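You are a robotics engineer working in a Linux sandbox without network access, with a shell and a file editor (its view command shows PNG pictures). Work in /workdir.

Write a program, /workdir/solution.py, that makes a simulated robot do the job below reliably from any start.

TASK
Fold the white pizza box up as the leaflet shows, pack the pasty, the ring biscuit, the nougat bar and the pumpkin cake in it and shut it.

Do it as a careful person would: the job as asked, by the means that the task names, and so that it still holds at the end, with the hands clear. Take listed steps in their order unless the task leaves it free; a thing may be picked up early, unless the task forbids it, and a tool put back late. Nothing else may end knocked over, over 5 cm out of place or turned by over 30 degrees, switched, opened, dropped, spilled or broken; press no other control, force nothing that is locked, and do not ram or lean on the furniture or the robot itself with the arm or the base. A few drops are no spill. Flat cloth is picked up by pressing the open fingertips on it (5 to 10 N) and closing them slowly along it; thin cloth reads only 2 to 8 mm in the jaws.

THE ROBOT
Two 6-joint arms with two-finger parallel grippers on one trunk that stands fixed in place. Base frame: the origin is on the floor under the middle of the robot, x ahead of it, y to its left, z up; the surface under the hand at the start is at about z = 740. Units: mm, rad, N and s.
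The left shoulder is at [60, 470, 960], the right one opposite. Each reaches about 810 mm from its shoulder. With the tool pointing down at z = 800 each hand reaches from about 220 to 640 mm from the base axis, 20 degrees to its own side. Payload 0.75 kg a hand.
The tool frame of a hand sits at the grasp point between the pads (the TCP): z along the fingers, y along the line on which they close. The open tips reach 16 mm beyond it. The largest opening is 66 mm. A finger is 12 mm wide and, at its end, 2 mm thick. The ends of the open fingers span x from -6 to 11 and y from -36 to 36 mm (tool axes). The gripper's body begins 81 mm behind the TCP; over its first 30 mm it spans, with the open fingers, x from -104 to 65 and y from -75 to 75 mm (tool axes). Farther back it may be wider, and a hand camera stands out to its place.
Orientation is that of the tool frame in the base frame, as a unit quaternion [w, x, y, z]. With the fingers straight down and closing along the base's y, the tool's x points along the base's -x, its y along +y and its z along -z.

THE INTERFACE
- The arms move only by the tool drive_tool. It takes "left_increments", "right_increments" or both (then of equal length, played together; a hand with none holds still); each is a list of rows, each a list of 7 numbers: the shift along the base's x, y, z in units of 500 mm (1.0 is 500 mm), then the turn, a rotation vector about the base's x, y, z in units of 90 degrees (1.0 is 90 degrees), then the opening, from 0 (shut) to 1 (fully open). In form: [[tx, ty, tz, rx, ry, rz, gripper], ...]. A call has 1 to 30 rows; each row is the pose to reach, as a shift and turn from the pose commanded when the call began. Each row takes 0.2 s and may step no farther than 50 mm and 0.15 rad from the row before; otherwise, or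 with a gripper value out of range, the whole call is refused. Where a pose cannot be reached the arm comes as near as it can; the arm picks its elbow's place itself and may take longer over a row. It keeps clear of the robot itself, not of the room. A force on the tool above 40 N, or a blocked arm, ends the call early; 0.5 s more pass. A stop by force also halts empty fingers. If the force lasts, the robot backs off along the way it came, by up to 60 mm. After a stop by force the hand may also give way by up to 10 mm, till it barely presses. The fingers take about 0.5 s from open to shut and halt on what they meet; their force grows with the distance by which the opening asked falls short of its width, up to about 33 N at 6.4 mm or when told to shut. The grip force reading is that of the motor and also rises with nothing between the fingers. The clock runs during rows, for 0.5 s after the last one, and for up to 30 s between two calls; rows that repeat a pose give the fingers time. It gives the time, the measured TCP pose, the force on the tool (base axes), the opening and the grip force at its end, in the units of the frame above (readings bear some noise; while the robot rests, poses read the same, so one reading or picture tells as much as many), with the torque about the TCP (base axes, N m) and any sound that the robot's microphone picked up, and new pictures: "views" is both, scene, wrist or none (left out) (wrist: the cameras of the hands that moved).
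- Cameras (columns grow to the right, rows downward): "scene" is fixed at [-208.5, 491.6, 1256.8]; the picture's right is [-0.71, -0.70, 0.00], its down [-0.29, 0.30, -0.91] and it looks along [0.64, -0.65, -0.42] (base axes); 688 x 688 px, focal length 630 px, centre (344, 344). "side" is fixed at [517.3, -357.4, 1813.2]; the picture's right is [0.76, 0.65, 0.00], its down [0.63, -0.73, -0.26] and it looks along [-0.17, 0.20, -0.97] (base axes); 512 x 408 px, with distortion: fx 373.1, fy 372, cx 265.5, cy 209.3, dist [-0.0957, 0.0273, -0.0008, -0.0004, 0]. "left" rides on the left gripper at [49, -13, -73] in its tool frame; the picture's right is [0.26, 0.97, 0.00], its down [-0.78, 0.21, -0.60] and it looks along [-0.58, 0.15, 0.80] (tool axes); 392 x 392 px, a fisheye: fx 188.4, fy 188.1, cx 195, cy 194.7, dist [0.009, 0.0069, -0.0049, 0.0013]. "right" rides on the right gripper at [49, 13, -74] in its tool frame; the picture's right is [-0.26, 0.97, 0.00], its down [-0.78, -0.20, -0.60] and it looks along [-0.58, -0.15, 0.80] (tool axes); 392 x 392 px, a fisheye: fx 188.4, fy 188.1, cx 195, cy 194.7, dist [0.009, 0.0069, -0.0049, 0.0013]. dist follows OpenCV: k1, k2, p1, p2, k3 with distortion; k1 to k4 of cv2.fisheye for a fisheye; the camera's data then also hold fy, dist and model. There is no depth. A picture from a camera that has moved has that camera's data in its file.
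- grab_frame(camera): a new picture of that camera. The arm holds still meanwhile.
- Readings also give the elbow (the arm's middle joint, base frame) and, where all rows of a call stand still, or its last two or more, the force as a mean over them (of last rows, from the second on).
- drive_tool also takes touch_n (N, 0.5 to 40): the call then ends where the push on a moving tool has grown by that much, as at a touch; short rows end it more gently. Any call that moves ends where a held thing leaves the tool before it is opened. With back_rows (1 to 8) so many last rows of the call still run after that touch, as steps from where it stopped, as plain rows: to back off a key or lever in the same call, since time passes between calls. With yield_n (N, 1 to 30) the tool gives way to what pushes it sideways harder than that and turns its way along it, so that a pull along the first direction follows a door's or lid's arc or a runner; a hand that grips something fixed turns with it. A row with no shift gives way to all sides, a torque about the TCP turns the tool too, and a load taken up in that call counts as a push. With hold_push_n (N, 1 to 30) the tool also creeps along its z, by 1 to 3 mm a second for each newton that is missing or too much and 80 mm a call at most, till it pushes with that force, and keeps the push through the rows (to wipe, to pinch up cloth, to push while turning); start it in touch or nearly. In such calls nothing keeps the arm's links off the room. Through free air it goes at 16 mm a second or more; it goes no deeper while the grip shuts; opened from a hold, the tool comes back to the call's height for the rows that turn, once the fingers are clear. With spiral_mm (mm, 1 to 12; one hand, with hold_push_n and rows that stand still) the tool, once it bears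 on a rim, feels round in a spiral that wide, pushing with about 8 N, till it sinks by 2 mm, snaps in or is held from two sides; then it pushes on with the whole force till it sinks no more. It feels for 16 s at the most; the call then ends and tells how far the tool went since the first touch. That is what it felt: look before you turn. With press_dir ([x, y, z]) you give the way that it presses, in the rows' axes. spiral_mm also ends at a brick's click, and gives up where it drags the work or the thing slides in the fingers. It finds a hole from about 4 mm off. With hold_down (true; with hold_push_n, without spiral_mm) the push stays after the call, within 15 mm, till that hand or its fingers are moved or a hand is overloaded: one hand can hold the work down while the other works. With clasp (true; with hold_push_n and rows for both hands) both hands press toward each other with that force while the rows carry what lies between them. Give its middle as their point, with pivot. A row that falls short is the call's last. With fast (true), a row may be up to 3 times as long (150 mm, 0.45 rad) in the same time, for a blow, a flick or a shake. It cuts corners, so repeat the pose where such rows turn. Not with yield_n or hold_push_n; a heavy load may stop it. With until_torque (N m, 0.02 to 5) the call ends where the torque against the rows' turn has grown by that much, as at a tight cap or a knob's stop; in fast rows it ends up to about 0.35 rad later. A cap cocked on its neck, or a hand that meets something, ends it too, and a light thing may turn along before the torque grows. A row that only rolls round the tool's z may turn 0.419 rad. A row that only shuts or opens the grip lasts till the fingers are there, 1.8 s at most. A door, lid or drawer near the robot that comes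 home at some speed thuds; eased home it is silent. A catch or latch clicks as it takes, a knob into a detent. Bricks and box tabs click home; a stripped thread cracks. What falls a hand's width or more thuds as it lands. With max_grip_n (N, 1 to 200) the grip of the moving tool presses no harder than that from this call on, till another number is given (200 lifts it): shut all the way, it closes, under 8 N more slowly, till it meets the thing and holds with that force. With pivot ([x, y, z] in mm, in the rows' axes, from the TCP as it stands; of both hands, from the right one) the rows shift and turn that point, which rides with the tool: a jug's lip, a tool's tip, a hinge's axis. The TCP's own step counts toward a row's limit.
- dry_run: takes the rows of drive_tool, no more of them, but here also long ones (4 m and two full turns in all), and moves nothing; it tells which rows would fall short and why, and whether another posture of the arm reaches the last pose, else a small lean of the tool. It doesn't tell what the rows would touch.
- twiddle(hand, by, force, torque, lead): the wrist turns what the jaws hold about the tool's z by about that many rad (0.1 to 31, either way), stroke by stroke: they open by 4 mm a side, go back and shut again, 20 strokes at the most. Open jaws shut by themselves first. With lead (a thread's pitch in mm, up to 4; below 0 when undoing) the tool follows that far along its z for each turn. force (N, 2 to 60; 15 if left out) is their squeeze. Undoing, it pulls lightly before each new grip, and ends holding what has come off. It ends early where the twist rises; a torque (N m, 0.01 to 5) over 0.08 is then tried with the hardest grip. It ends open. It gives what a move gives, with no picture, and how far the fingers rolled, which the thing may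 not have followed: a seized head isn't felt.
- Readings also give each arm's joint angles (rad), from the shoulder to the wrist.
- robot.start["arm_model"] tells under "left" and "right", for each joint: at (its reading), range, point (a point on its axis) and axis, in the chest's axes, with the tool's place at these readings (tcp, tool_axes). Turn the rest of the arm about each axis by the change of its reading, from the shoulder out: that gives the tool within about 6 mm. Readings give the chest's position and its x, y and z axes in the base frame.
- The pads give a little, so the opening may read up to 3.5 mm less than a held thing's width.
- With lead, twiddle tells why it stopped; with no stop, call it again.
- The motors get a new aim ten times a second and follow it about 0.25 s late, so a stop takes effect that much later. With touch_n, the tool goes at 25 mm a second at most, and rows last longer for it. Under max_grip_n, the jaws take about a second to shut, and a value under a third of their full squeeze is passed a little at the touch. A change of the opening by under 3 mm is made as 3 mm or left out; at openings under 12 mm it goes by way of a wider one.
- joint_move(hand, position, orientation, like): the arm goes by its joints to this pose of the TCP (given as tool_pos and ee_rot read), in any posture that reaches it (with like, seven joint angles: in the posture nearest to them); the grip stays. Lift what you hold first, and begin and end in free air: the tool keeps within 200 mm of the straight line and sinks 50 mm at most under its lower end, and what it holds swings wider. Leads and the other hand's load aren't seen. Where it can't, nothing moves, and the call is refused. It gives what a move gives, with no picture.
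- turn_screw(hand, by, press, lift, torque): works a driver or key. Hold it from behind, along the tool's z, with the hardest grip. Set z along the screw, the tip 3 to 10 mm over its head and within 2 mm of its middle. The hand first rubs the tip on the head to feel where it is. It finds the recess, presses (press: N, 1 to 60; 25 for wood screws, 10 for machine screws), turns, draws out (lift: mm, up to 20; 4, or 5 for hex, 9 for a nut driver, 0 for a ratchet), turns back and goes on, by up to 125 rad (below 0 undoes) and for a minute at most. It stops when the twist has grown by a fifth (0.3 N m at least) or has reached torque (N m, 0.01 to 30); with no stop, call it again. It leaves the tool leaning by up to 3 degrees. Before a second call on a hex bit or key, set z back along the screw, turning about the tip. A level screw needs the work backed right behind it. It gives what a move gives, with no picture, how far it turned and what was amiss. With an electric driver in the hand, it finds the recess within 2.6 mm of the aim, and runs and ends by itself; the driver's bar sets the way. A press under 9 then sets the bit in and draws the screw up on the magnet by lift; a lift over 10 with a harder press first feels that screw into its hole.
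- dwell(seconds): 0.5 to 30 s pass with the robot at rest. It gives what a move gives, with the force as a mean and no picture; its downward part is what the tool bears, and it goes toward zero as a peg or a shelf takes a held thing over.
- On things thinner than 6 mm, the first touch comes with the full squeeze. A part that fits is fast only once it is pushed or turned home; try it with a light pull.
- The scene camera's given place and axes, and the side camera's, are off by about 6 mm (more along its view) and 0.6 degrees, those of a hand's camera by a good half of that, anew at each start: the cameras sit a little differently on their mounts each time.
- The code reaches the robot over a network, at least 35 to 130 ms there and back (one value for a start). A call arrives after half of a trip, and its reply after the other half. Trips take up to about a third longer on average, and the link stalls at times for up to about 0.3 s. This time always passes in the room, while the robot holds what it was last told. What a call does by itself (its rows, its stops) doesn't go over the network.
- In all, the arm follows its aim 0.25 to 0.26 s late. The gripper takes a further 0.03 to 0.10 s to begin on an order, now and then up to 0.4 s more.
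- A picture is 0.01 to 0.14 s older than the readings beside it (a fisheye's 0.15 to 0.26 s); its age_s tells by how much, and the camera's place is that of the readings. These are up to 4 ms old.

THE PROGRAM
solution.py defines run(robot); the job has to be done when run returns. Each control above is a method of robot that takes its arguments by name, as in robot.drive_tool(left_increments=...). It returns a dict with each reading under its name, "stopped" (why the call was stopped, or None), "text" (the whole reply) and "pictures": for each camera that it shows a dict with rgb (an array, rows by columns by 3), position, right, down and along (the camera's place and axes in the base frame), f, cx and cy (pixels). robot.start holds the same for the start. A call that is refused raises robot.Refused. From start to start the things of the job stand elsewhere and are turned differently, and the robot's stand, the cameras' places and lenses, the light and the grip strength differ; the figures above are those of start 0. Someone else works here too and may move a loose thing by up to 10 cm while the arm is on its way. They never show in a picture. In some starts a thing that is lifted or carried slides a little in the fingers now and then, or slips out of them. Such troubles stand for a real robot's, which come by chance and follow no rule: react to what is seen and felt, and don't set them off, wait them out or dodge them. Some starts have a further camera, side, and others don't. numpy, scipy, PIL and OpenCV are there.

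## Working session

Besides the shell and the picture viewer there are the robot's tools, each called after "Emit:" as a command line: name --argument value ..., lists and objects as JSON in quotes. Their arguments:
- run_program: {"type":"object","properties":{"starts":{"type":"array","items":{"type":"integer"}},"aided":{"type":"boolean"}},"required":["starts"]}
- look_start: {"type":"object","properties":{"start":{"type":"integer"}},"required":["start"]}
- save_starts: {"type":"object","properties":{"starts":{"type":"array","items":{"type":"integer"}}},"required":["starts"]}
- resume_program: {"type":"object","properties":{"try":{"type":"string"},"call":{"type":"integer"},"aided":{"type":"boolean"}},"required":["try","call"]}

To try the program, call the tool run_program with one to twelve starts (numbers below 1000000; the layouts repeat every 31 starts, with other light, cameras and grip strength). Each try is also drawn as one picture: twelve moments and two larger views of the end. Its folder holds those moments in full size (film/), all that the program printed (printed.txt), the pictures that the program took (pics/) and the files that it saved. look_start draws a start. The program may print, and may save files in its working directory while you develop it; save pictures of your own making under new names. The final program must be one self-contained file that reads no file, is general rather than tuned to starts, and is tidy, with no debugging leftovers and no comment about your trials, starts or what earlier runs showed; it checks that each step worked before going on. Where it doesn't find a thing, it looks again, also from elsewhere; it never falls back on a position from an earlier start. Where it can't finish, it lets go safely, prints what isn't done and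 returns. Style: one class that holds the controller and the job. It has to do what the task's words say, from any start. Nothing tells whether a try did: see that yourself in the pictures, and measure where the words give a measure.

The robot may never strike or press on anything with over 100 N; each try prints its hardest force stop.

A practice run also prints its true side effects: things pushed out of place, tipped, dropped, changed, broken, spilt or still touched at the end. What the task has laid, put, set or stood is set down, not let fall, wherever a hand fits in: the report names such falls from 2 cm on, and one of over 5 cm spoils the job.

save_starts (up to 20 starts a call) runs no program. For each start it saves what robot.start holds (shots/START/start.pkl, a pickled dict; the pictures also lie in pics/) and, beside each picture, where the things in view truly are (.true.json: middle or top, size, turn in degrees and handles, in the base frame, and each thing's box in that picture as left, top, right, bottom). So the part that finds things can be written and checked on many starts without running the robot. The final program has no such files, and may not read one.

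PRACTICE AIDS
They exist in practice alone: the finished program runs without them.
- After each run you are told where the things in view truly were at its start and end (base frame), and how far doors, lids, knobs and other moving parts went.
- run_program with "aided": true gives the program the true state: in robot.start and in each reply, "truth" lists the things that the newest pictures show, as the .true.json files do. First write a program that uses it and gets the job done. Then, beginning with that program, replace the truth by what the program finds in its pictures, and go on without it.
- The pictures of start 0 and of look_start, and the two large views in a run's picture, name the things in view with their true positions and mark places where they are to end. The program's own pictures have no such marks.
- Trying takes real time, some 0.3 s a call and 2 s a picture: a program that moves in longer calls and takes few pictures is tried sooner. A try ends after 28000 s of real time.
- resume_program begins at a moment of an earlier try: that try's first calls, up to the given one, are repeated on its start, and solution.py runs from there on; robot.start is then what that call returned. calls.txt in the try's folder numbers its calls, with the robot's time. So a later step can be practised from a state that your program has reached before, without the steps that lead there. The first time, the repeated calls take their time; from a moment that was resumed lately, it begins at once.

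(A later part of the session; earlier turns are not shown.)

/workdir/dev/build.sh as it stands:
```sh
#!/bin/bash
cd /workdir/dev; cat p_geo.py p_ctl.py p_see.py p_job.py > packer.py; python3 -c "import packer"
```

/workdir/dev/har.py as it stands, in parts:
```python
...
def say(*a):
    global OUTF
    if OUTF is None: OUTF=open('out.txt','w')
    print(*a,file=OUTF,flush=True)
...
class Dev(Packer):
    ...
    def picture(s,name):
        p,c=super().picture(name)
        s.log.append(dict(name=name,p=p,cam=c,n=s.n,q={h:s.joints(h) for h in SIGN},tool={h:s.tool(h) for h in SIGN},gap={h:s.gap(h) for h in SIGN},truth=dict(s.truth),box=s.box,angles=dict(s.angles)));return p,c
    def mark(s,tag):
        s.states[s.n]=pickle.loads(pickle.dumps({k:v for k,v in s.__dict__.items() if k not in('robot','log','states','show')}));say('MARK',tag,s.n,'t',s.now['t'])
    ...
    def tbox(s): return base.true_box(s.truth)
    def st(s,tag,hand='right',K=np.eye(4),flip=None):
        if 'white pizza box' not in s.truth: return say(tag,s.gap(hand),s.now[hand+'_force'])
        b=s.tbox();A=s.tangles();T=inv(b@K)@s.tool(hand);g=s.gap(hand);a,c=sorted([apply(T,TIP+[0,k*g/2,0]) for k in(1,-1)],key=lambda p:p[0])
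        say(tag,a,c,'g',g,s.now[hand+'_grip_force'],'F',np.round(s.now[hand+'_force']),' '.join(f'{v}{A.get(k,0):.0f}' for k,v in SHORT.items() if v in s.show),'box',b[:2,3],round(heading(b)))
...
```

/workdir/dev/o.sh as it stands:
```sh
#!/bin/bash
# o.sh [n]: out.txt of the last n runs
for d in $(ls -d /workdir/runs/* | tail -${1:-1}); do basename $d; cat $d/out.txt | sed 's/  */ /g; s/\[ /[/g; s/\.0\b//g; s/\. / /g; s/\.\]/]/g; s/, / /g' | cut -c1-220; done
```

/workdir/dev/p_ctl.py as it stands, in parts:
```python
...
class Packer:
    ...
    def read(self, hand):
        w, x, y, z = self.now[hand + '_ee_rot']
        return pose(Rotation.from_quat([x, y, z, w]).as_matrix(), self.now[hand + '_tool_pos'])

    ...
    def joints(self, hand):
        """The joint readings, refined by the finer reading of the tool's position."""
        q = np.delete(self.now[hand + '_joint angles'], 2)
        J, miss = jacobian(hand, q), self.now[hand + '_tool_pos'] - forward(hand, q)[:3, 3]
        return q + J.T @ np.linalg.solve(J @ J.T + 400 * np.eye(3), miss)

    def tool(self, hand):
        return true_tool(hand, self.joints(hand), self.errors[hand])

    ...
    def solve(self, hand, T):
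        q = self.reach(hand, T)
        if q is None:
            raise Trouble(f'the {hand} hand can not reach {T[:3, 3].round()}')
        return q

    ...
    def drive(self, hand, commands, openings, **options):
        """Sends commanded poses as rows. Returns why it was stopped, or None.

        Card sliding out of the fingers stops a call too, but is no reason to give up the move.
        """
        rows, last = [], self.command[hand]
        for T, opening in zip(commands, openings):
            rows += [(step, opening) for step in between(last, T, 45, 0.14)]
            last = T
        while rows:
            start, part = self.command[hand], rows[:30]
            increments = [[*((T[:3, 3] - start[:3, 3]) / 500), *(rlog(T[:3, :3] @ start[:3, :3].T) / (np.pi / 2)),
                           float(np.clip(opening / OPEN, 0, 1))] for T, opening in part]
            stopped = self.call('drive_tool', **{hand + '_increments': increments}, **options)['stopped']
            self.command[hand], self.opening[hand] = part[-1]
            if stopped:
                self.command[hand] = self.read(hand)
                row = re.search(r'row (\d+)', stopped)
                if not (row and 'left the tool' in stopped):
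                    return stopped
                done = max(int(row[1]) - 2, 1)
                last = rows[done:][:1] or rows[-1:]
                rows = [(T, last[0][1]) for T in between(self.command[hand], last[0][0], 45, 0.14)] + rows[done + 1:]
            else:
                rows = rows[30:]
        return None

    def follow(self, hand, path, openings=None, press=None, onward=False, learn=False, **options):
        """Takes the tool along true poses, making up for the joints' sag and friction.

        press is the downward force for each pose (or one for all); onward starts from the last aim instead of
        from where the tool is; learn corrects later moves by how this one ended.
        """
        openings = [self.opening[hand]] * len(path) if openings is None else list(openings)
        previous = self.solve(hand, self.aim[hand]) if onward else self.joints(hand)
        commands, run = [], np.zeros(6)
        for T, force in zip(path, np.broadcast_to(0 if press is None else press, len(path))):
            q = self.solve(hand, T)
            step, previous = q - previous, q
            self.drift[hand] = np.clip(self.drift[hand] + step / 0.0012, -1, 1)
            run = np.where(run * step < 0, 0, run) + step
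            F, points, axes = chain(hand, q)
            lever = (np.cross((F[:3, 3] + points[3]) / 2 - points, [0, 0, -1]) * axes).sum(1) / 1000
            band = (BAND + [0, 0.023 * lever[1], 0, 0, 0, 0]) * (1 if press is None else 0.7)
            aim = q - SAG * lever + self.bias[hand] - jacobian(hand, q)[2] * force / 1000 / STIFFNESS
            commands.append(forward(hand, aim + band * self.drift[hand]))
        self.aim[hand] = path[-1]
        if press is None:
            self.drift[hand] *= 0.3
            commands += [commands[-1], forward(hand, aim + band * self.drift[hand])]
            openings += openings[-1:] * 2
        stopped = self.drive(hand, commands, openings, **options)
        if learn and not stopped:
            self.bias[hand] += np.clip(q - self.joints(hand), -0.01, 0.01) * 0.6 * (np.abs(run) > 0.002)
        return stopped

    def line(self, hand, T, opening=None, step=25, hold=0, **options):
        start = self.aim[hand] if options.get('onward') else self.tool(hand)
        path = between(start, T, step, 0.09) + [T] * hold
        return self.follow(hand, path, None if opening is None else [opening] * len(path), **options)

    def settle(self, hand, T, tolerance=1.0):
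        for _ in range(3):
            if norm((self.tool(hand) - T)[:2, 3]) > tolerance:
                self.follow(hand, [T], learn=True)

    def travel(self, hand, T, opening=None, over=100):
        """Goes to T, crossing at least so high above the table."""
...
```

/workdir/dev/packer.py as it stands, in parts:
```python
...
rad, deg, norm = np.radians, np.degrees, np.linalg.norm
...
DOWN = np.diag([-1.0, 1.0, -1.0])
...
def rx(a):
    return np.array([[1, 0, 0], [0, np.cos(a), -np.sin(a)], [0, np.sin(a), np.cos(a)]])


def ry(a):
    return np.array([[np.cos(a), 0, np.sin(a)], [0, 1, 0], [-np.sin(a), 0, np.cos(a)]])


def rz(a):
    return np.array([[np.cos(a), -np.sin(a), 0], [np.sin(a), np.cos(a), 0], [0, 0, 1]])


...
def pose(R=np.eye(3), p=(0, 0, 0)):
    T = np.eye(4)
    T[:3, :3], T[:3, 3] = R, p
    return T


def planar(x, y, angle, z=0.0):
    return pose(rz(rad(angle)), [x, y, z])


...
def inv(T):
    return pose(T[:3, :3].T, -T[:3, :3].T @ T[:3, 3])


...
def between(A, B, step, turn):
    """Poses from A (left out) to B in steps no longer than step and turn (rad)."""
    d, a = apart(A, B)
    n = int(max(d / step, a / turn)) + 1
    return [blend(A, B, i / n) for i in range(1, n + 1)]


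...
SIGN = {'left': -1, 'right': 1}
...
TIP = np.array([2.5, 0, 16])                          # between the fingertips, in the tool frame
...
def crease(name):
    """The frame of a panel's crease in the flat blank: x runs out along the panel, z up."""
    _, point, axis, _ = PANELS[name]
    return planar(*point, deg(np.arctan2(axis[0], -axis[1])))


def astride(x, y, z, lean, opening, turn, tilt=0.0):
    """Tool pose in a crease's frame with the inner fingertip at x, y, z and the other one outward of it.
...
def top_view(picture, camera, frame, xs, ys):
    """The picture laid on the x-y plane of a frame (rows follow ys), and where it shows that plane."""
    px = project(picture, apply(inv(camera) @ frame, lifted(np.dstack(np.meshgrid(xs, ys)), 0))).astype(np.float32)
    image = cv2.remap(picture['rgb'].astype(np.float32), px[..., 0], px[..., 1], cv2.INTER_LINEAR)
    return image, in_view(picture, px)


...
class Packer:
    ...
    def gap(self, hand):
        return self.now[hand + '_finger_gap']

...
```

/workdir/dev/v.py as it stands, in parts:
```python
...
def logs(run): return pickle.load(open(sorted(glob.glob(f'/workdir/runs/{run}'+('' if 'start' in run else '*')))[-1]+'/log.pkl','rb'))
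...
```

```bash
cd /workdir; ls runs | tail -8; cat runs/053_start1/out.txt; tail -5 runs/053_start1/calls.txt
```

```text
046_start1
047_start1
048_start1
049_start1
050_start1
051_start1
052_start1
053_start1
light [ -7.5 -45.7  11.4] [  2.1 -45.7  11.5] g 9.6 3.8 F [ 1.  0. -0.] Ls88 Rs88 Lf90 Rf90 F90 A53 B124 box [ 377. -229.] -2
STOP 262 stopped in row 5 (right hand): the held thing left the tool; the commanded pose is now the measured one
Traceback (most recent call last):
  File "/workdir/dev/har.py", line 41, in run
    try: f(robot)
         ~^^^^^^^
  File "solution.py", line 13, in run
    c.travel(l,P(100,25),0,over=100);c.line(l,P(75));c.line(l,P(64),learn=True);c.settle(l,P(62));c.st('over',l,KF);c.mark('over')
    ~~~~~~~~^^^^^^^^^^^^^^^^^^^^^^^^
  File "/workdir/dev/packer.py", line 586, in travel
    raise Trouble(f'the {hand} hand was held up on its way')
packer.Trouble: the left hand was held up on its way

261 548.2 s drive_tool
262 550.4 s drive_tool
263 551.3 s drive_tool
264 556.3 s drive_tool
265 557.1 s joint_move
```

```bash
cd /workdir; cat > solution.py <<'E'
import sys; sys.path.insert(0,'/workdir/dev')
from har import *
@main
def run(robot):
    c=Dev(robot,('048_start1',260));h='right';l='left';c.show=('F','A','B','Lf','Rf','Ls','Rs');KF=crease('front wall')
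    K=c.tbox()@KF;turn=1 if (K@astride(0,0,0,0,0,1))[0,0]<0 else -1
    S=lambda g,z,x=1.5:K@astride(x-g,-46,z,1,g,turn)
    old=c.call
    def call(control,**k):
        r=old(control,**k)
        say(c.n,'L',c.read(l)[:3,3],'cmd',c.command[l][:3,3],'R',c.read(h)[:3,3],'cmd',c.command[h][:3,3],c.gap(h),c.now['right_grip_force'])
        if r['stopped']: say(r['text'][:900])
        return r
    c.call=call
    c.line(h,S(8.5,13),8.5,hold=6,max_grip_n=5);c.st('light',h,KF)
    K=c.tbox()@KF
    def P(z,x=-4.5):
        R=rx(rad(-30))@ry(rad(11))@rz(np.pi)@DOWN;return K@pose(R,np.array([x,50,z])-R@TIP)
    c.line(l,K@astride(20,70,130,-30,0,-turn,15),0);say('aim',c.aim[l][:3,3],c.tool(l)[:3,3],c.command[l][:3,3])
    try: c.travel(l,P(100,25),0,over=100)
    finally: say('aim',P(100,25)[:3,3],c.tool(l)[:3,3],c.command[l][:3,3],c.joints(l).round(2).tolist(),c.solve(l,P(100,25)).round(2).tolist()); del c.call
E
```

```text
(no output)
```

Emit:
resume_program --try "048_start1" --call 260 --aided true

```text
start 1: the program ran to its end; ended at 558 s after 5 calls; force stops 0; side effects: bake box front is still touched; bake box inner is still touched; picture: runs/054_start1/film.png
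truly, at the start (base frame, mm): white pizza box middle [369.0, -197.0, 741.0], turned 172.0 degrees; pasty middle [497.0, 80.0, 754.0], turned -160.0 degrees; white pizza box inside top [369.0, -199.0, 742.0], turned 172.0 degrees; ring biscuit middle [487.0, 157.0, 753.0], turned -164.0 degrees; nougat bar middle [452.0, 218.0, 753.0], turned -167.0 degrees; pumpkin cake middle [446.0, 276.0, 754.0], turned -162.0 degrees; white pizza box front wall middle [385.0, -77.0, 741.0], turned to -0.0 degrees (shut 90.0, open 0.0); white pizza box wall top middle [389.0, -49.0, 741.0], turned to -0.0 degrees (shut 90.0, open 0.0); white pizza box right front ear middle [270.0, -61.0, 741.0], turned to -0.0 degrees (shut 90.0, open 0.0); white pizza box inner wall middle [393.0, -22.0, 741.0], turned to 0.0 degrees (shut 90.0, open 0.0); baking sheet middle [470.0, 175.0, 744.0], turned -164.0 degrees; white pizza box right side middle [253.0, -181.0, 741.0], turned to 0.0 degrees (shut 90.0, open 0.0); white pizza box left front ear middle [501.0, -92.0, 741.0], turned to -0.0 degrees (shut 90.0, open 0.0); white pizza box left side middle [484.0, -213.0, 741.0], turned to 0.0 degrees (shut 90.0, open 0.0); white pizza box back wall middle [352.0, -317.0, 741.0], turned to -0.0 degrees (shut 90.0, open 0.0); white pizza box right back ear middle [237.0, -301.0, 741.0], turned to 0.0 degrees (shut 90.0, open 0.0)
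truly, at the end (base frame, mm): white pizza box middle [376.0, -229.0, 742.0], turned 178.0 degrees; pasty middle [497.0, 80.0, 754.0], turned -160.0 degrees; white pizza box inside top [376.0, -231.0, 743.0], turned 178.0 degrees; ring biscuit middle [487.0, 157.0, 753.0], turned -164.0 degrees; nougat bar middle [452.0, 218.0, 753.0], turned -167.0 degrees; pumpkin cake middle [446.0, 276.0, 754.0], turned -162.0 degrees; white pizza box left front ear middle [442.0, -139.0, 768.0], turned to 90.0 degrees (shut 90.0, open 0.0); white pizza box front wall middle [380.0, -134.0, 768.0], turned to 90.5 degrees (shut 90.0, open 0.0); white pizza box inner wall middle [380.0, -140.0, 771.0], turned to 122.5 degrees (shut 90.0, open 0.0); white pizza box wall top middle [380.0, -137.0, 794.0], turned to 55.6 degrees (shut 90.0, open 0.0); white pizza box left side middle [468.0, -233.0, 767.0], turned to 88.0 degrees (shut 90.0, open 0.0); white pizza box right side middle [284.0, -226.0, 767.0], turned to 88.0 degrees (shut 90.0, open 0.0); white pizza box left back ear middle [438.0, -330.0, 767.0], turned to 79.4 degrees (shut 90.0, open 0.0); white pizza box back wall middle [372.0, -350.0, 741.0], turned to 0.3 degrees (shut 90.0, open 0.0); white pizza box right back ear middle [307.0, -327.0, 767.0], turned to 74.5 degrees (shut 90.0, open 0.0); box leaflet middle [626.0, -268.0, 873.0], turned -93.0 degrees
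truly, parts that move: white pizza box front wall turns from 90 (shut) to 0 (open) degrees: -0 at the start, -0 to 90.5 on the way, 90.5 at the end; white pizza box wall top turns from 90 (shut) to 0 (open) degrees: -0 at the start, -0 to 57.4 on the way, 55.6 at the end; white pizza box right front ear turns from 90 (shut) to 0 (open) degrees: -0 at the start, -0 to -0 on the way, -0 at the end; white pizza box inner wall turns from 90 (shut) to 0 (open) degrees: 0 at the start, 0 to 123.6 on the way, 122.5 at the end; white pizza box right side turns from 90 (shut) to 0 (open) degrees: 0 at the start, 0 to 88 on the way, 88 at the end; white pizza box left front ear turns from 90 (shut) to 0 (open) degrees: -0 at the start, -0 to 90 on the way, 90 at the end; white pizza box left side turns from 90 (shut) to 0 (open) degrees: 0 at the start, 0 to 88 on the way, 88 at the end; white pizza box back wall turns from 90 (shut) to 0 (open) degrees: -0 at the start, -0 to 0.4 on the way, 0.3 at the end
```

```bash
cd /workdir; cat $(ls -d runs/* | tail -1)/out.txt | cut -c1-300
```

```text
261 L [ 322.  -131.1  825.6] cmd [ 324.4 -136.4  850.5] R [ 428.5 -140.1  769.5] cmd [ 430.4 -138.5  765.6] 9.6 3.8
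light [ -7.5 -45.7  11.4] [  2.1 -45.7  11.5] g 9.6 3.8 F [ 1.  0. -0.] Ls88 Rs88 Lf90 Rf90 F90 A53 B124 box [ 377. -229.] -2
STOP 262 stopped in row 5 (right hand): the held thing left the tool; the commanded pose is now the measured one
262 L [ 299.  -107.3  881.4] cmd [ 324.4 -136.4  850.5] R [ 428.4 -139.8  769.6] cmd [ 433.7 -136.2  781.8] 8.6 3.3
t: 550.8
left_tool_pos: [299.0, -107.3, 881.4]
left_ee_rot: [0.245, 0.957, -0.061, 0.14]
left_force: [-1.2, 1.7, -0.5]
left_wrist_torque: [-0.09, -0.12, -0.01]
left_finger_gap: 8.0
left_grip_force: 0.0
left_joint angles: [1.192, 0.684, 0.0, 1.244, -0.068, 0.642, -2.037]
left_elbow: [147.1, 251.0, 1155.0]
right_tool_pos: [428.4, -139.8, 769.6]
right_ee_rot: [-0.017, 0.048, 0.998, 0.021]
right_force: [1.9, 2.0, -0.6]
right_wrist_torque: [-0.11, 0.13, 0.02]
right_finger_gap: 8.6
right_grip_force: 3.3
right_joint angles: [0.709, 0.747, 0.0, 1.429, 0.066, 0.963, 0.766]
right_elbow: [248.0, -309.0, 1140.1]
left joints allow a turn about the tool's z of: [1.047, -5.061]
chest position: [0.1, -0.0, 960.1]
chest axes: [[1.0, 0.0, 0.0], [0.0, 1.0, 0.0], [0.0, 0.0, 1.0]]
stopped in row 5 (right hand): the held thing left the tool; the commanded pose is now the measured one
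263 L [ 299.6 -109.1  886.6] cmd [ 299.  -107.3  881.4] R [ 428.4 -139.8  769.5] cmd [ 433.7 -136.2  781.8] 8.6 3.3
aim [ 305.4 -102.8  882.7] [ 305.1 -103.3  889.6] [ 301.1 -111.3  904.2]
264 L [ 321.  -117.3  873.8] cmd [ 301.1 -111.3  904.2] R [ 428.1 -140.   769.3] cmd [ 433.7 -136.2  781.8] 8.6 3.6
265 L [ 319.8 -114.   872.4] cmd [ 321.8 -116.4  875.5] R [ 428.1 -140.   769.3] cmd [ 433.7 -136.2  781.8] 8.6 3.1
aim [ 323.2 -105.8  854. ] [ 322.5 -106.6  869. ] [ 321.  -117.3  883.8] [1.31, 0.92, 0.84, -0.58, 1.09, -0.16] [1.3, 0.91, 0.92, -0.58, 1.0, -0.13]
Traceback (most recent call last):
  File "/workdir/dev/har.py", line 41, in run
    try: f(robot)
         ~^^^^^^^
  File "solution.py", line 20, in run
    try: c.travel(l,P(100,25),0,over=100)
         ~~~~~~~~^^^^^^^^^^^^^^^^^^^^^^^^
  File "/workdir/dev/packer.py", line 586, in travel
    raise Trouble(f'the {hand} hand was held up on its way')
packer.Trouble: the left hand was held up on its way
```

```bash
cd /workdir; python3 - <<'E'
s=open('dev/p_ctl.py').read()
old=s[s.index("            self.command[hand], self.opening[hand] = part[-1]\n"):s.index("    def follow(self")]
new='''            if not stopped:
                (self.command[hand], self.opening[hand]), rows = part[-1], rows[30:]
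                continue
            row, named = re.search(r'row (\\d+)', stopped), re.search(r'(left|right) hand', stopped)
            done = min(int(row[1]), len(part)) if row else len(part)
            self.command[hand], self.opening[hand] = part[done - 1]
            for other in [named[1]] if named else SIGN:
                self.command[other] = self.read(other)
            if 'left the tool' not in stopped:
                return stopped
            last = rows[min(done, len(rows) - 1)]
            rows = [(T, last[1]) for T in between(self.command[hand], last[0], 45, 0.14)] + rows[done + 1:]
        return None

'''
open('dev/p_ctl.py','w').write(s.replace(old,new))
E
bash dev/build.sh
cat > solution.py <<'E'
import sys; sys.path.insert(0,'/workdir/dev')
from har import *
@main
def run(robot):
    c=Dev(robot,('048_start1',260));h='right';l='left';c.show=('F','A','B','Lf','Rf','Ls','Rs');KF=crease('front wall')
    K=c.tbox()@KF;turn=1 if (K@astride(0,0,0,0,0,1))[0,0]<0 else -1
    S=lambda g,z,x=1.5:K@astride(x-g,-46,z,1,g,turn)
    def P(z,x=-4.5):
        R=rx(rad(-30))@ry(rad(11))@rz(np.pi)@DOWN;return K@pose(R,np.array([x,50,z])-R@TIP)
    c.line(l,K@astride(20,70,130,-30,0,-turn,15),0)
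    c.travel(l,P(100,25),0,over=100);c.line(l,P(75));c.line(l,P(64),learn=True);c.settle(l,P(62));c.st('over',l,KF);c.mark('over')
    c.line(h,S(8.5,13),8.5,hold=6,max_grip_n=5);c.st('light',h,KF)
    for f in(3,7,11,15,19):
        c.follow(l,[P(55)]*3,press=f);c.st(f'press{f}',l,KF)
    c.st('R',h,KF);c.picture('right');c.line(l,P(75));c.st('off',h,KF);c.mark('pressed')
E
```

```text
(no output)
```

Emit:
resume_program --try "048_start1" --call 260 --aided true

```text
start 1: the program ran to its end; ended at 567 s after 13 calls; force stops 0; side effects: bake box front is still touched; bake box inner is still touched; picture: runs/055_start1/film.png
truly, at the start (base frame, mm): white pizza box middle [369.0, -197.0, 741.0], turned 172.0 degrees; pasty middle [497.0, 80.0, 754.0], turned -160.0 degrees; white pizza box inside top [369.0, -199.0, 742.0], turned 172.0 degrees; ring biscuit middle [487.0, 157.0, 753.0], turned -164.0 degrees; nougat bar middle [452.0, 218.0, 753.0], turned -167.0 degrees; pumpkin cake middle [446.0, 276.0, 754.0], turned -162.0 degrees; white pizza box front wall middle [385.0, -77.0, 741.0], turned to -0.0 degrees (shut 90.0, open 0.0); white pizza box wall top middle [389.0, -49.0, 741.0], turned to -0.0 degrees (shut 90.0, open 0.0); white pizza box right front ear middle [270.0, -61.0, 741.0], turned to -0.0 degrees (shut 90.0, open 0.0); white pizza box inner wall middle [393.0, -22.0, 741.0], turned to 0.0 degrees (shut 90.0, open 0.0); baking sheet middle [470.0, 175.0, 744.0], turned -164.0 degrees; white pizza box right side middle [253.0, -181.0, 741.0], turned to 0.0 degrees (shut 90.0, open 0.0); white pizza box left front ear middle [501.0, -92.0, 741.0], turned to -0.0 degrees (shut 90.0, open 0.0);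 white pizza box left side middle [484.0, -213.0, 741.0], turned to 0.0 degrees (shut 90.0, open 0.0); white pizza box back wall middle [352.0, -317.0, 741.0], turned to -0.0 degrees (shut 90.0, open 0.0); white pizza box right back ear middle [237.0, -301.0, 741.0], turned to 0.0 degrees (shut 90.0, open 0.0)
truly, at the end (base frame, mm): white pizza box middle [375.0, -228.0, 741.0], turned 177.0 degrees; pasty middle [497.0, 80.0, 754.0], turned -160.0 degrees; white pizza box inside top [375.0, -229.0, 743.0], turned 177.0 degrees; ring biscuit middle [487.0, 157.0, 753.0], turned -164.0 degrees; nougat bar middle [452.0, 218.0, 753.0], turned -167.0 degrees; pumpkin cake middle [446.0, 276.0, 754.0], turned -162.0 degrees; white pizza box left front ear middle [443.0, -139.0, 767.0], turned to 90.0 degrees (shut 90.0, open 0.0); white pizza box front wall middle [380.0, -132.0, 767.0], turned to 90.5 degrees (shut 90.0, open 0.0); white pizza box inner wall middle [380.0, -138.0, 770.0], turned to 121.6 degrees (shut 90.0, open 0.0); white pizza box wall top middle [380.0, -135.0, 793.0], turned to 56.4 degrees (shut 90.0, open 0.0); white pizza box left side middle [467.0, -233.0, 767.0], turned to 88.1 degrees (shut 90.0, open 0.0); white pizza box right side middle [283.0, -223.0, 767.0], turned to 88.1 degrees (shut 90.0, open 0.0); white pizza box left back ear middle [435.0, -329.0, 767.0], turned to 79.4 degrees (shut 90.0, open 0.0); white pizza box right back ear middle [304.0, -324.0, 767.0], turned to 74.5 degrees (shut 90.0, open 0.0); white pizza box back wall middle [368.0, -348.0, 741.0], turned to -0.1 degrees (shut 90.0, open 0.0); box leaflet middle [626.0, -268.0, 873.0], turned -93.0 degrees
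truly, parts that move: white pizza box front wall turns from 90 (shut) to 0 (open) degrees: -0 at the start, -0 to 90.6 on the way, 90.5 at the end; white pizza box wall top turns from 90 (shut) to 0 (open) degrees: -0 at the start, -0 to 58.3 on the way, 56.4 at the end; white pizza box right front ear turns from 90 (shut) to 0 (open) degrees: -0 at the start, -0 to -0 on the way, -0 at the end; white pizza box inner wall turns from 90 (shut) to 0 (open) degrees: 0 at the start, 0 to 125 on the way, 121.6 at the end; white pizza box right side turns from 90 (shut) to 0 (open) degrees: 0 at the start, 0 to 88.1 on the way, 88.1 at the end; white pizza box left front ear turns from 90 (shut) to 0 (open) degrees: -0 at the start, -0 to 90 on the way, 90 at the end; white pizza box left side turns from 90 (shut) to 0 (open) degrees: 0 at the start, 0 to 88.1 on the way, 88.1 at the end; white pizza box back wall turns from 90 (shut) to 0 (open) degrees: -0 at the start, -1.4 to 0.4 on the way, -0.1 at the end
```

```bash
cd /workdir; bash dev/o.sh
```

```text
055_start1
over [-4.6 50.1 60.3] [-4.6 50.1 60.3] g 0 2.2 F [2 -6 0] Ls88 Rs88 Lf90 Rf90 F90 A58 B122 box [377 -229] -2
MARK over 265 t 555.8
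light [-8.3 -46.1 11.2] [1.9 -46.1 11.4] g 10.2 2.9 F [-0 -1 0] Ls88 Rs88 Lf90 Rf90 F90 A52 B123 box [377 -228] -2
press3 [-5.1 50.2 55.3] [-5.1 50.2 55.3] g 0 1.5 F [1 -2 2] Ls88 Rs88 Lf90 Rf90 F91 A54 B125 box [376 -228] -3
press7 [-4.3 50.1 54.6] [-4.3 50.1 54.6] g 0 1.4 F [1 -4 10] Ls88 Rs88 Lf90 Rf90 F90 A56 B122 box [376 -229] -3
press11 [-4.3 50 54.7] [-4.3 50 54.7] g 0 1.2 F [-2 7 12] Ls88 Rs88 Lf90 Rf90 F90 A56 B122 box [376 -229] -3
press15 [-4.4 50 54.6] [-4.4 50 54.6] g 0 1.9 F [-1 7 16] Ls88 Rs88 Lf90 Rf90 F90 A57 B122 box [376 -229] -3
press19 [-3.3 50.1 54.7] [-3.3 50.1 54.7] g 0 0.9 F [5 -11 15] Ls88 Rs88 Lf90 Rf90 F90 A58 B120 box [376 -229] -3
R [-6 -45.8 11.5] [2.6 -45.7 11.6] g 8.6 0.8 F [-1 -0 -1] Ls88 Rs88 Lf90 Rf90 F90 A58 B120 box [376 -229] -3
off [-6.7 -46.6 11.6] [2.3 -46.5 11.8] g 9 1.8 F [-0 -1 -1] Ls88 Rs88 Lf90 Rf90 F90 A56 B122 box [375 -228] -3
MARK pressed 273 t 567.2
```

```bash
cd /workdir; ls runs/055_start1/pics runs/036_start1/pics | head -60; cat dev/v.py dev/mont.py; grep -n -i "sound\|click" -r runs/*/printed.txt runs/*/out.txt | head
```

```text
runs/036_start1/pics:
000_left.json
000_left.png
000_right.json
000_right.png
000_scene.json
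000_scene.png
000_side.json
000_side.png
006_right.json
006_right.png
008_right.json
008_right.png
011_right.json
011_right.png
013_right.json
013_right.png
016_right.json
016_right.png
019_right.json
019_right.png
022_right.json
022_right.png
024_right.json
024_right.png
027_right.json
027_right.png
030_right.json
030_right.png
032_right.json
032_right.png
036_right.json
036_right.png
041_left.json
041_left.png
043_left.json
043_left.png
046_left.json
046_left.png
050_left.json
050_left.png
053_left.json
053_left.png
055_left.json
055_left.png
058_left.json
058_left.png
061_left.json
061_left.png

runs/055_start1/pics:
331_right.json
331_right.png
import sys,glob,pickle; sys.path.insert(0,'/workdir/dev')
from packer import *
from mont import mont
def logs(run): return pickle.load(open(sorted(glob.glob(f'/workdir/runs/{run}'+('' if 'start' in run else '*')))[-1]+'/log.pkl','rb'))
def over(p,T,ang,z=1.5,col=(0,0,255),im=None):
    if im is None: im=cv2.resize(np.ascontiguousarray(p['rgb'][:,:,::-1]),None,fx=z,fy=z,interpolation=cv2.INTER_CUBIC)
    if T is not None:
        for q in silhouette(p,T,ang)[2]: cv2.circle(im,tuple(map(int,((q+.5)*z-.5)*8)),6,col,-1,cv2.LINE_AA,3)
    return im
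if __name__=='__main__':
    # v.py run cams slice cols zoom
    L=[l for l in logs(sys.argv[1]) if l['name'] in sys.argv[2]];a=sys.argv[3]
    L=L[slice(*[int(x) if x else None for x in a.split(':')])] if ':' in a else [L[int(i)] for i in a.split(',')]
    z=float(sys.argv[5]);ims=[over(l['p'],None if l['box'] is None or len(sys.argv)>6 else inv(l['cam'])@l['box'],l['angles'],z) for l in L]
    mont(ims,'/workdir/dev/m1.png',int(sys.argv[4]),ims[0].shape[1::-1],[str(l['n']) for l in L])
import sys,cv2,numpy as np
def mont(files,out,cols,size=None,labels=None):
    ims=[]
    for i,f in enumerate(files):
        im=cv2.imread(f) if isinstance(f,str) else f.copy()
        if size: im=cv2.resize(im,size,interpolation=cv2.INTER_AREA if im.shape[1]>size[0] else cv2.INTER_CUBIC)
        lab=labels[i] if labels else (f[-30:] if isinstance(f,str) else str(i))
        cv2.putText(im,lab,(3,12),0,0.4,(0,0,0),3);cv2.putText(im,lab,(3,12),0,0.4,(0,255,255),1)
        ims.append(im)
    h=max(i.shape[0] for i in ims);w=max(i.shape[1] for i in ims)
    rows=(len(ims)+cols-1)//cols
    M=np.zeros((rows*h,cols*w,3),np.uint8)
    for k,im in enumerate(ims): M[k//cols*h:k//cols*h+im.shape[0],k%cols*w:k%cols*w+im.shape[1]]=im
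    cv2.imwrite(out,M)
if __name__=='__main__':
    out=sys.argv[1];cols=int(sys.argv[2]);sz=sys.argv[3]
    size=None if sz=='0' else tuple(map(int,sz.split('x')))
    mont(sys.argv[4:],out,cols,size)
```

```bash
cd /workdir; python3 - <<'E'
import sys;sys.path.insert(0,'dev')
from v import *
L=logs('036');ims=[]
for l in L:
    if l['name']=='right' and l['n'] in [x['n'] for x in L if x['name']=='right'][2:5]:
        pass
R=[l for l in L if l['name']=='right']
box=L[-1]['box']
for i in (1,2,3,9):
    l=R[i]
    T=inv(l['cam'])@l['box']
    im,ok=top_view(l['p'],l['cam'],l['box']@planar(0,0,0,2),np.arange(-100,100,.3),np.arange(125,65,-.3))
    ims.append(np.uint8(im[:,:,::-1]))
a=cv2.imread('runs/055_start1/pics/331_right.png');a=cv2.resize(a,(667,667))
cv2.imwrite('dev/m1.png',np.hstack([np.vstack(ims),np.vstack([a,np.zeros((133,667,3),np.uint8)])]))
E
```

```text
(no output)
```

View /workdir/dev/m1.png

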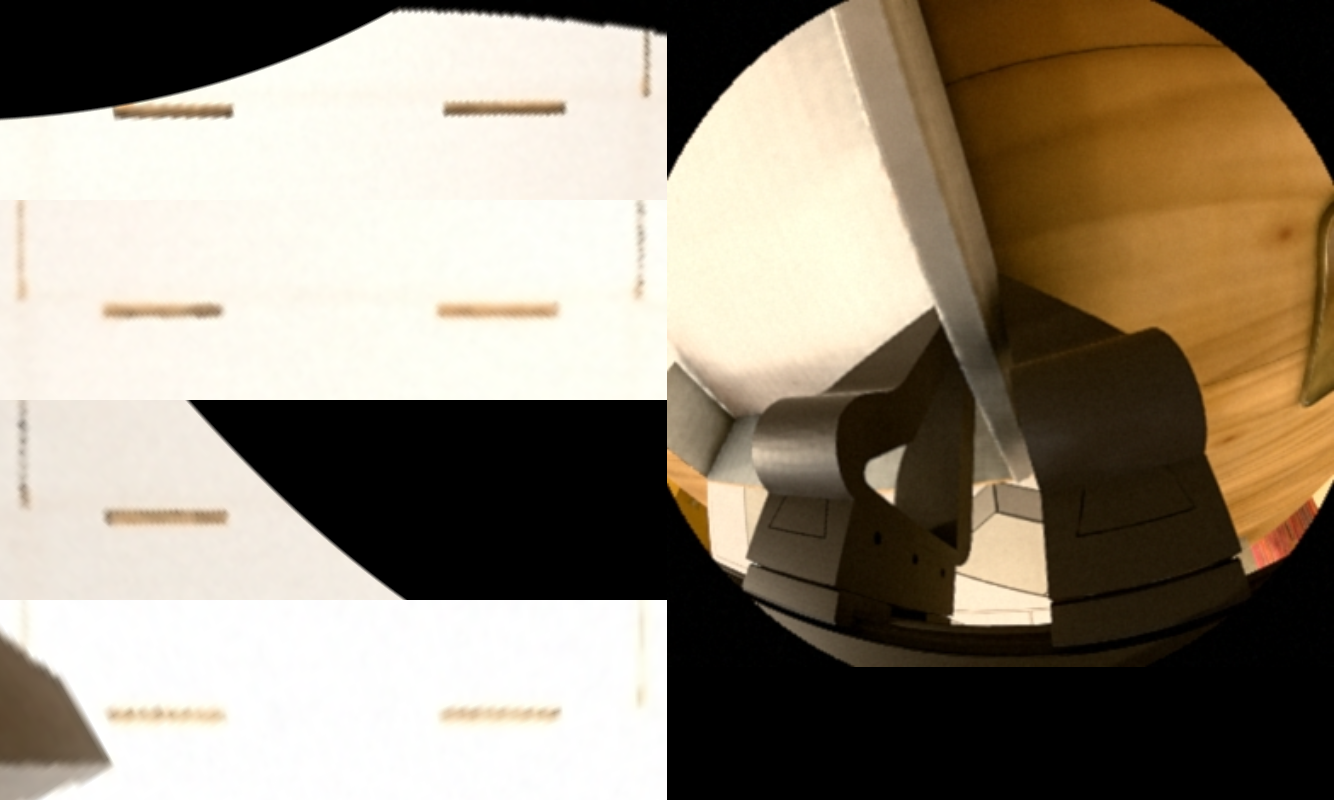

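```bash
cd /workdir
sed 's/  */ /g; s/\[ /[/g; s/\.0\b//g; s/\. / /g; s/\.\]/]/g; s/, / /g' runs/028_start1/out.txt | cut -c1-170;  sed 's/  */ /g; s/\[ /[/g; s/\.0\b//g; s/\. / /g; s/\.\]/]/g; s/, / /g' runs/029_start1/out.txt | cut -c1-170 | tail -22
```

```text
down in [-10 -1.9 2.3] out [55.8 -3.4 0 ] gap 65.9 0 F [5.1 5 10.2] [0.3 -0 -0 86.8 69] box [393 -222] -4.2
close e61.8 in [-9.5 -1.2 2.1] out [52.6 -2.7 0 ] gap 62.1 8.6 F [7.6 9.5 13.8] [0.4 -0 -0 86.8 69] box [393 -222] -4.2
roll35 G60 in [-8.8 -2.4 3.4] out [37.7 -3.9 35.6] gap 56.6 4.2 F [1.9 5.6 11.4] [15.3 30.3 -0 86.8 69] box [392 -223] -4
back pk41 th7 in [-6.6 -2.5 2.1] out [58.6 -4.5 0.8] gap 65.3 0.1 F [-1.5 0.9 19.6] [1.1 9.7 -0 86.8 69] box [391 -225] -4
close e61.6 in [-6.1 -2.6 2.1] out [52.5 -4.3 0.9] gap 58.6 8 F [3.7 6 16.4] [1.3 9.9 -0 86.8 69] box [391 -225] -4
roll38 G55.3 in [-7.7 -3.2 3.3] out [34.7 -4.7 35.7] gap 53.4 5.6 F [5.7 7.1 12.5] [14.7 43.3 -0 86.8 69] box [391 -225] -4
back pk53 th14 in [-5.4 -2.7 2.1] out [59.8 -4.6 0.6] gap 65.3 0 F [-2 -1.9 21.2] [2 17.3 -0.1 86.8 69] box [391 -226] -4
close e59.6 in [-5.2 -2.7 2.2] out [49.1 -4.2 0.6] gap 54.4 8.5 F [4 7 16.7] [2 17.3 -0.1 86.8 69] box [391 -226] -4
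roll38 G50.5 in [-7 -2.9 3.1] out [31 -4.3 32.4] gap 48 4.8 F [6.9 6.6 13.2] [12.4 54.8 -0 86.8 69] box [391 -226] -4
back pk59 th18 in [-4.8 -3.5 1.9] out [60.1 -5.6 0.8] gap 65 0 F [-3.1 -1.4 21.2] [3.1 24.5 -0.1 86.8 69] box [390 -227] -4
close e58.2 in [-3.8 -3.4 2 ] out [44.7 -4.7 0.5] gap 48.6 6.6 F [-3.4 -2.6 14.5] [3.1 25.1 -0 86.8 69] box [390 -227] -4
roll38 G44.4 in [-5.7 -3.7 2.8] out [20.9 -4.4 22.8] gap 33.3 0.1 F [4.4 1.9 14.6] [15.3 75.2 -0 86.8 69] box [390 -227] -4
SLIP
MARK F1 raised 156
over in [-8.2 -0.1 2 ] out [-3 -0.2 7.7] gap 7.7 0.1 F [-1.2 -1.4 22.7] [8.9 127 -0.1 86.8 69] box [391 -225] -4
rel in [-5.6 -0.8 2.1] out [56.2 -2.7 1.6] gap 61.8 0 F [-3.3 -1.1 20.5] [4 66.7 -0.1 86.8 69] box [391 -226] -4
left in [-5.2 -6.7 80.4] out [57.2 -8.7 80.7] gap 62.4 0.1 F [-3 -3.5 -1.4] [4 66.7 -0 86.8 69] box [391 -226] -4
MARK F1 folded 160
landed 45.5 in [-45.8 1.1 2.4] out [19.2 1.5 4.3] gap 65 0.1 F [8.2 8.9 15.6] [4 66.7 0 86.8 69] box [390 -228] -4
flat(35 55) in [-47.9 -0 2.7] out [-2.8 0.2 33.7] gap 54.7 0.1 F [1.7 -0.9 22] [7.8 99.9 0 86.8 69] box [389 -228] -4
flat(47 45) in [-47.5 0.9 2.2] out [-18.6 0.5 33 ] gap 42.2 0.1 F [2 -1.4 28] [8.7 118.6 0 86.7 69] box [389 -227] -4
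flat(50 35) in [-47.2 1.3 2.1] out [-26.3 0.9 26.7] gap 32.3 0 F [0.1 -0.4 22.8] [10.9 129.3 0 86.7 69] box [389 -227] -4
flat(52 25) in [-47.1 1.4 2.1] out [-33.4 1.2 19.4] gap 22.1 0 F [3.8 1.2 22.8] [10.9 143.7 0 86.7 69] box [389 -227] -4
flat(52 18) in [-47.9 1.5 2.2] out [-37.6 1.3 15.2] gap 16.6 0 F [2.1 1.3 23] [12.1 149.9 0 86.7 69] box [389 -226] -4
flat(50 12) in [-47.4 0.1 2.3] out [-41 -0.1 9.9] gap 9.9 0.1 F [-2 -3.1 19.6] [15.8 155 0 86.7 69] box [389 -226] -3
held in [-47.4 0 2.3] out [-40.8 -0.1 10.1] gap 10.2 0 F [-1.5 -4.5 18.7] [15.5 155 0 86.7 69] box [389 -226] -3
rel in [-45.7 -1 2.3] out [17.2 -2.2 4.3] gap 63 0.1 F [1 2.5 21.7] [6.1 92.6 0 86.7 69] box [389 -226] -3
left in [-44.7 -3.3 78.3] out [19.5 -4.6 80.5] gap 64.3 0.1 F [3 2 -0.7] [6.1 92.5 0 86.7 69] box [388 -227] -3
MARK F1 flat 177
down in [-5 1.7 2.2] out [59.9 1.8 0 ] gap 65 0 F [8 8.5 15.6] [0 6 92.5 86.7 86.6 83 81.9] box [379 -231] -3
close e62.3 in [-4.5 1.7 2.4] out [58.2 1.9 0.2] gap 62.7 8.4 F [6.3 8.3 15.8] [0 6 93.1 86.7 86.6 83 81.9] box [379 -231] -3
roll20 G62.3 in [-5.7 1.8 2.9] out [52.1 2 23.7] gap 61.4 8.2 F [5.7 6.8 16.2] [24.3 7.7 96.4 86.7 86.6 83 81.8] box [379 -231] -3
back pk22 th4 in [-4.9 2 2.3] out [60.4 2.1 0.9] gap 65.3 0.1 F [-1.8 -0.5 21.3] [6.3 5.7 92.7 86.7 86.6 83 81.8] box [379 -231] -3
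close e62.7 in [-5.2 1.9 2.3] out [56.6 2.1 0.9] gap 61.8 8.8 F [2 4.6 13.1] [6.7 5.7 92.8 86.7 86.6 83 81.8] box [379 -231] -3
roll32 G60.5 in [-4.2 0.6 3.4] out [44.9 -0.4 33.5] gap 57.6 4.3 F [3.6 4.9 10.9] [42.5 7.3 92.8 86.7 86.6 83 81.8] box [379 -232] -2
back pk41 th16 in [-1.9 -0.1 2.3] out [63.3 -1 1.1] gap 65.3 0.1 F [-2 -0.7 21.4] [17.2 5.9 92.7 86.7 86.6 83 81.8] box [378 -233] -2
close e59.4 in [-2 -0.2 2 ] out [53 -0.8 0.8] gap 55 8.4 F [1 4.1 13.5] [17.5 5.9 92.7 86.7 86.6 82.9 81.8] box [378 -233] -2
roll35 G52.9 in [-2.3 -0.2 3.1] out [39.9 -0.9 32.6] gap 51.5 4.9 F [4.1 5 16.7] [56.4 5.9 92.7 86.7 86.6 82.9 81.8] box [378 -233] -2
back pk55 th24 in [-0.3 0.3 2.2] out [63.9 -1 0.9] gap 64.3 0 F [-3.2 0.2 22.5] [25.3 5.9 92.7 86.7 86.6 82.9 81.8] box [378 -234] -2
close e55.6 in [-0.1 0.2 2.1] out [49.7 -0.3 1 ] gap 49.9 8.4 F [3.2 5.2 18.3] [25.5 5.7 92.7 86.7 86.6 82.9 81.8] box [378 -234] -2
roll35 G47.5 in [-0.8 0.3 3 ] out [36.8 -0.2 29.2] gap 45.8 5.9 F [2.6 2.8 20.6] [63.9 5.7 92.7 86.7 86.6 82.9 81.8] box [378 -234] -2
back pk63 th29 in [1.6 0.5 2.1] out [66.2 -0.4 1.2] gap 64.6 0 F [-0.4 2.2 21.2] [30 5.7 92.7 86.7 86.6 82.9 81.8] box [378 -235] -2
MARK F2 raised 217
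(-1 45) in [1.1 0.3 2.2] out [46.9 -0 1.3] gap 45.8 0.7 F [2 7.7 15.3] [30.2 5.7 92.7 86.7 86.6 82.9 81.8] box [378 -235] -2
(12 39) in [0.7 1 2.7] out [38 0.7 10.6] gap 38.1 0 F [2.9 4 17.9] [54.9 5.4 88.2 86.7 86.6 82.9 81.8] box [378 -236] -2
(25 38) in [-0.1 0.8 2.7] out [34.3 0.6 18.4] gap 37.8 0.1 F [3.4 3.7 17.5] [67.6 5.4 88.2 86.7 86.6 82.9 81.8] box [378 -236] -2
(42 37) in [-1.3 1.2 2.5] out [24.8 0.5 25.8] gap 34.9 0 F [2 -0.1 24.7] [88.8 6.1 84.5 89.4 89.4 82 81.5] box [378 -235] -2
(50 33) in [-2.4 0.7 2.2] out [18 0.4 26.5] gap 31.7 0.1 F [0.3 -0.6 23.2] [100.5 7.2 73.7 136.9 138.1 78.2 78.5] box [377 -234] -2
rel in [-0.3 0.5 2.4] out [63.1 -0.3 2.1] gap 63.4 0 F [-3.8 -0.4 23] [57.6 5.8 75.6 87.1 87 77.1 77.1] box [377 -235] -2
up in [-1.4 -4.3 91 ] out [62.5 -5.5 90.9] gap 64 0 F [-0.3 -1 -1.2] [50.9 4 75.2 87 86.8 77.1 77.1] box [377 -233] -2
MARK F2 227
```

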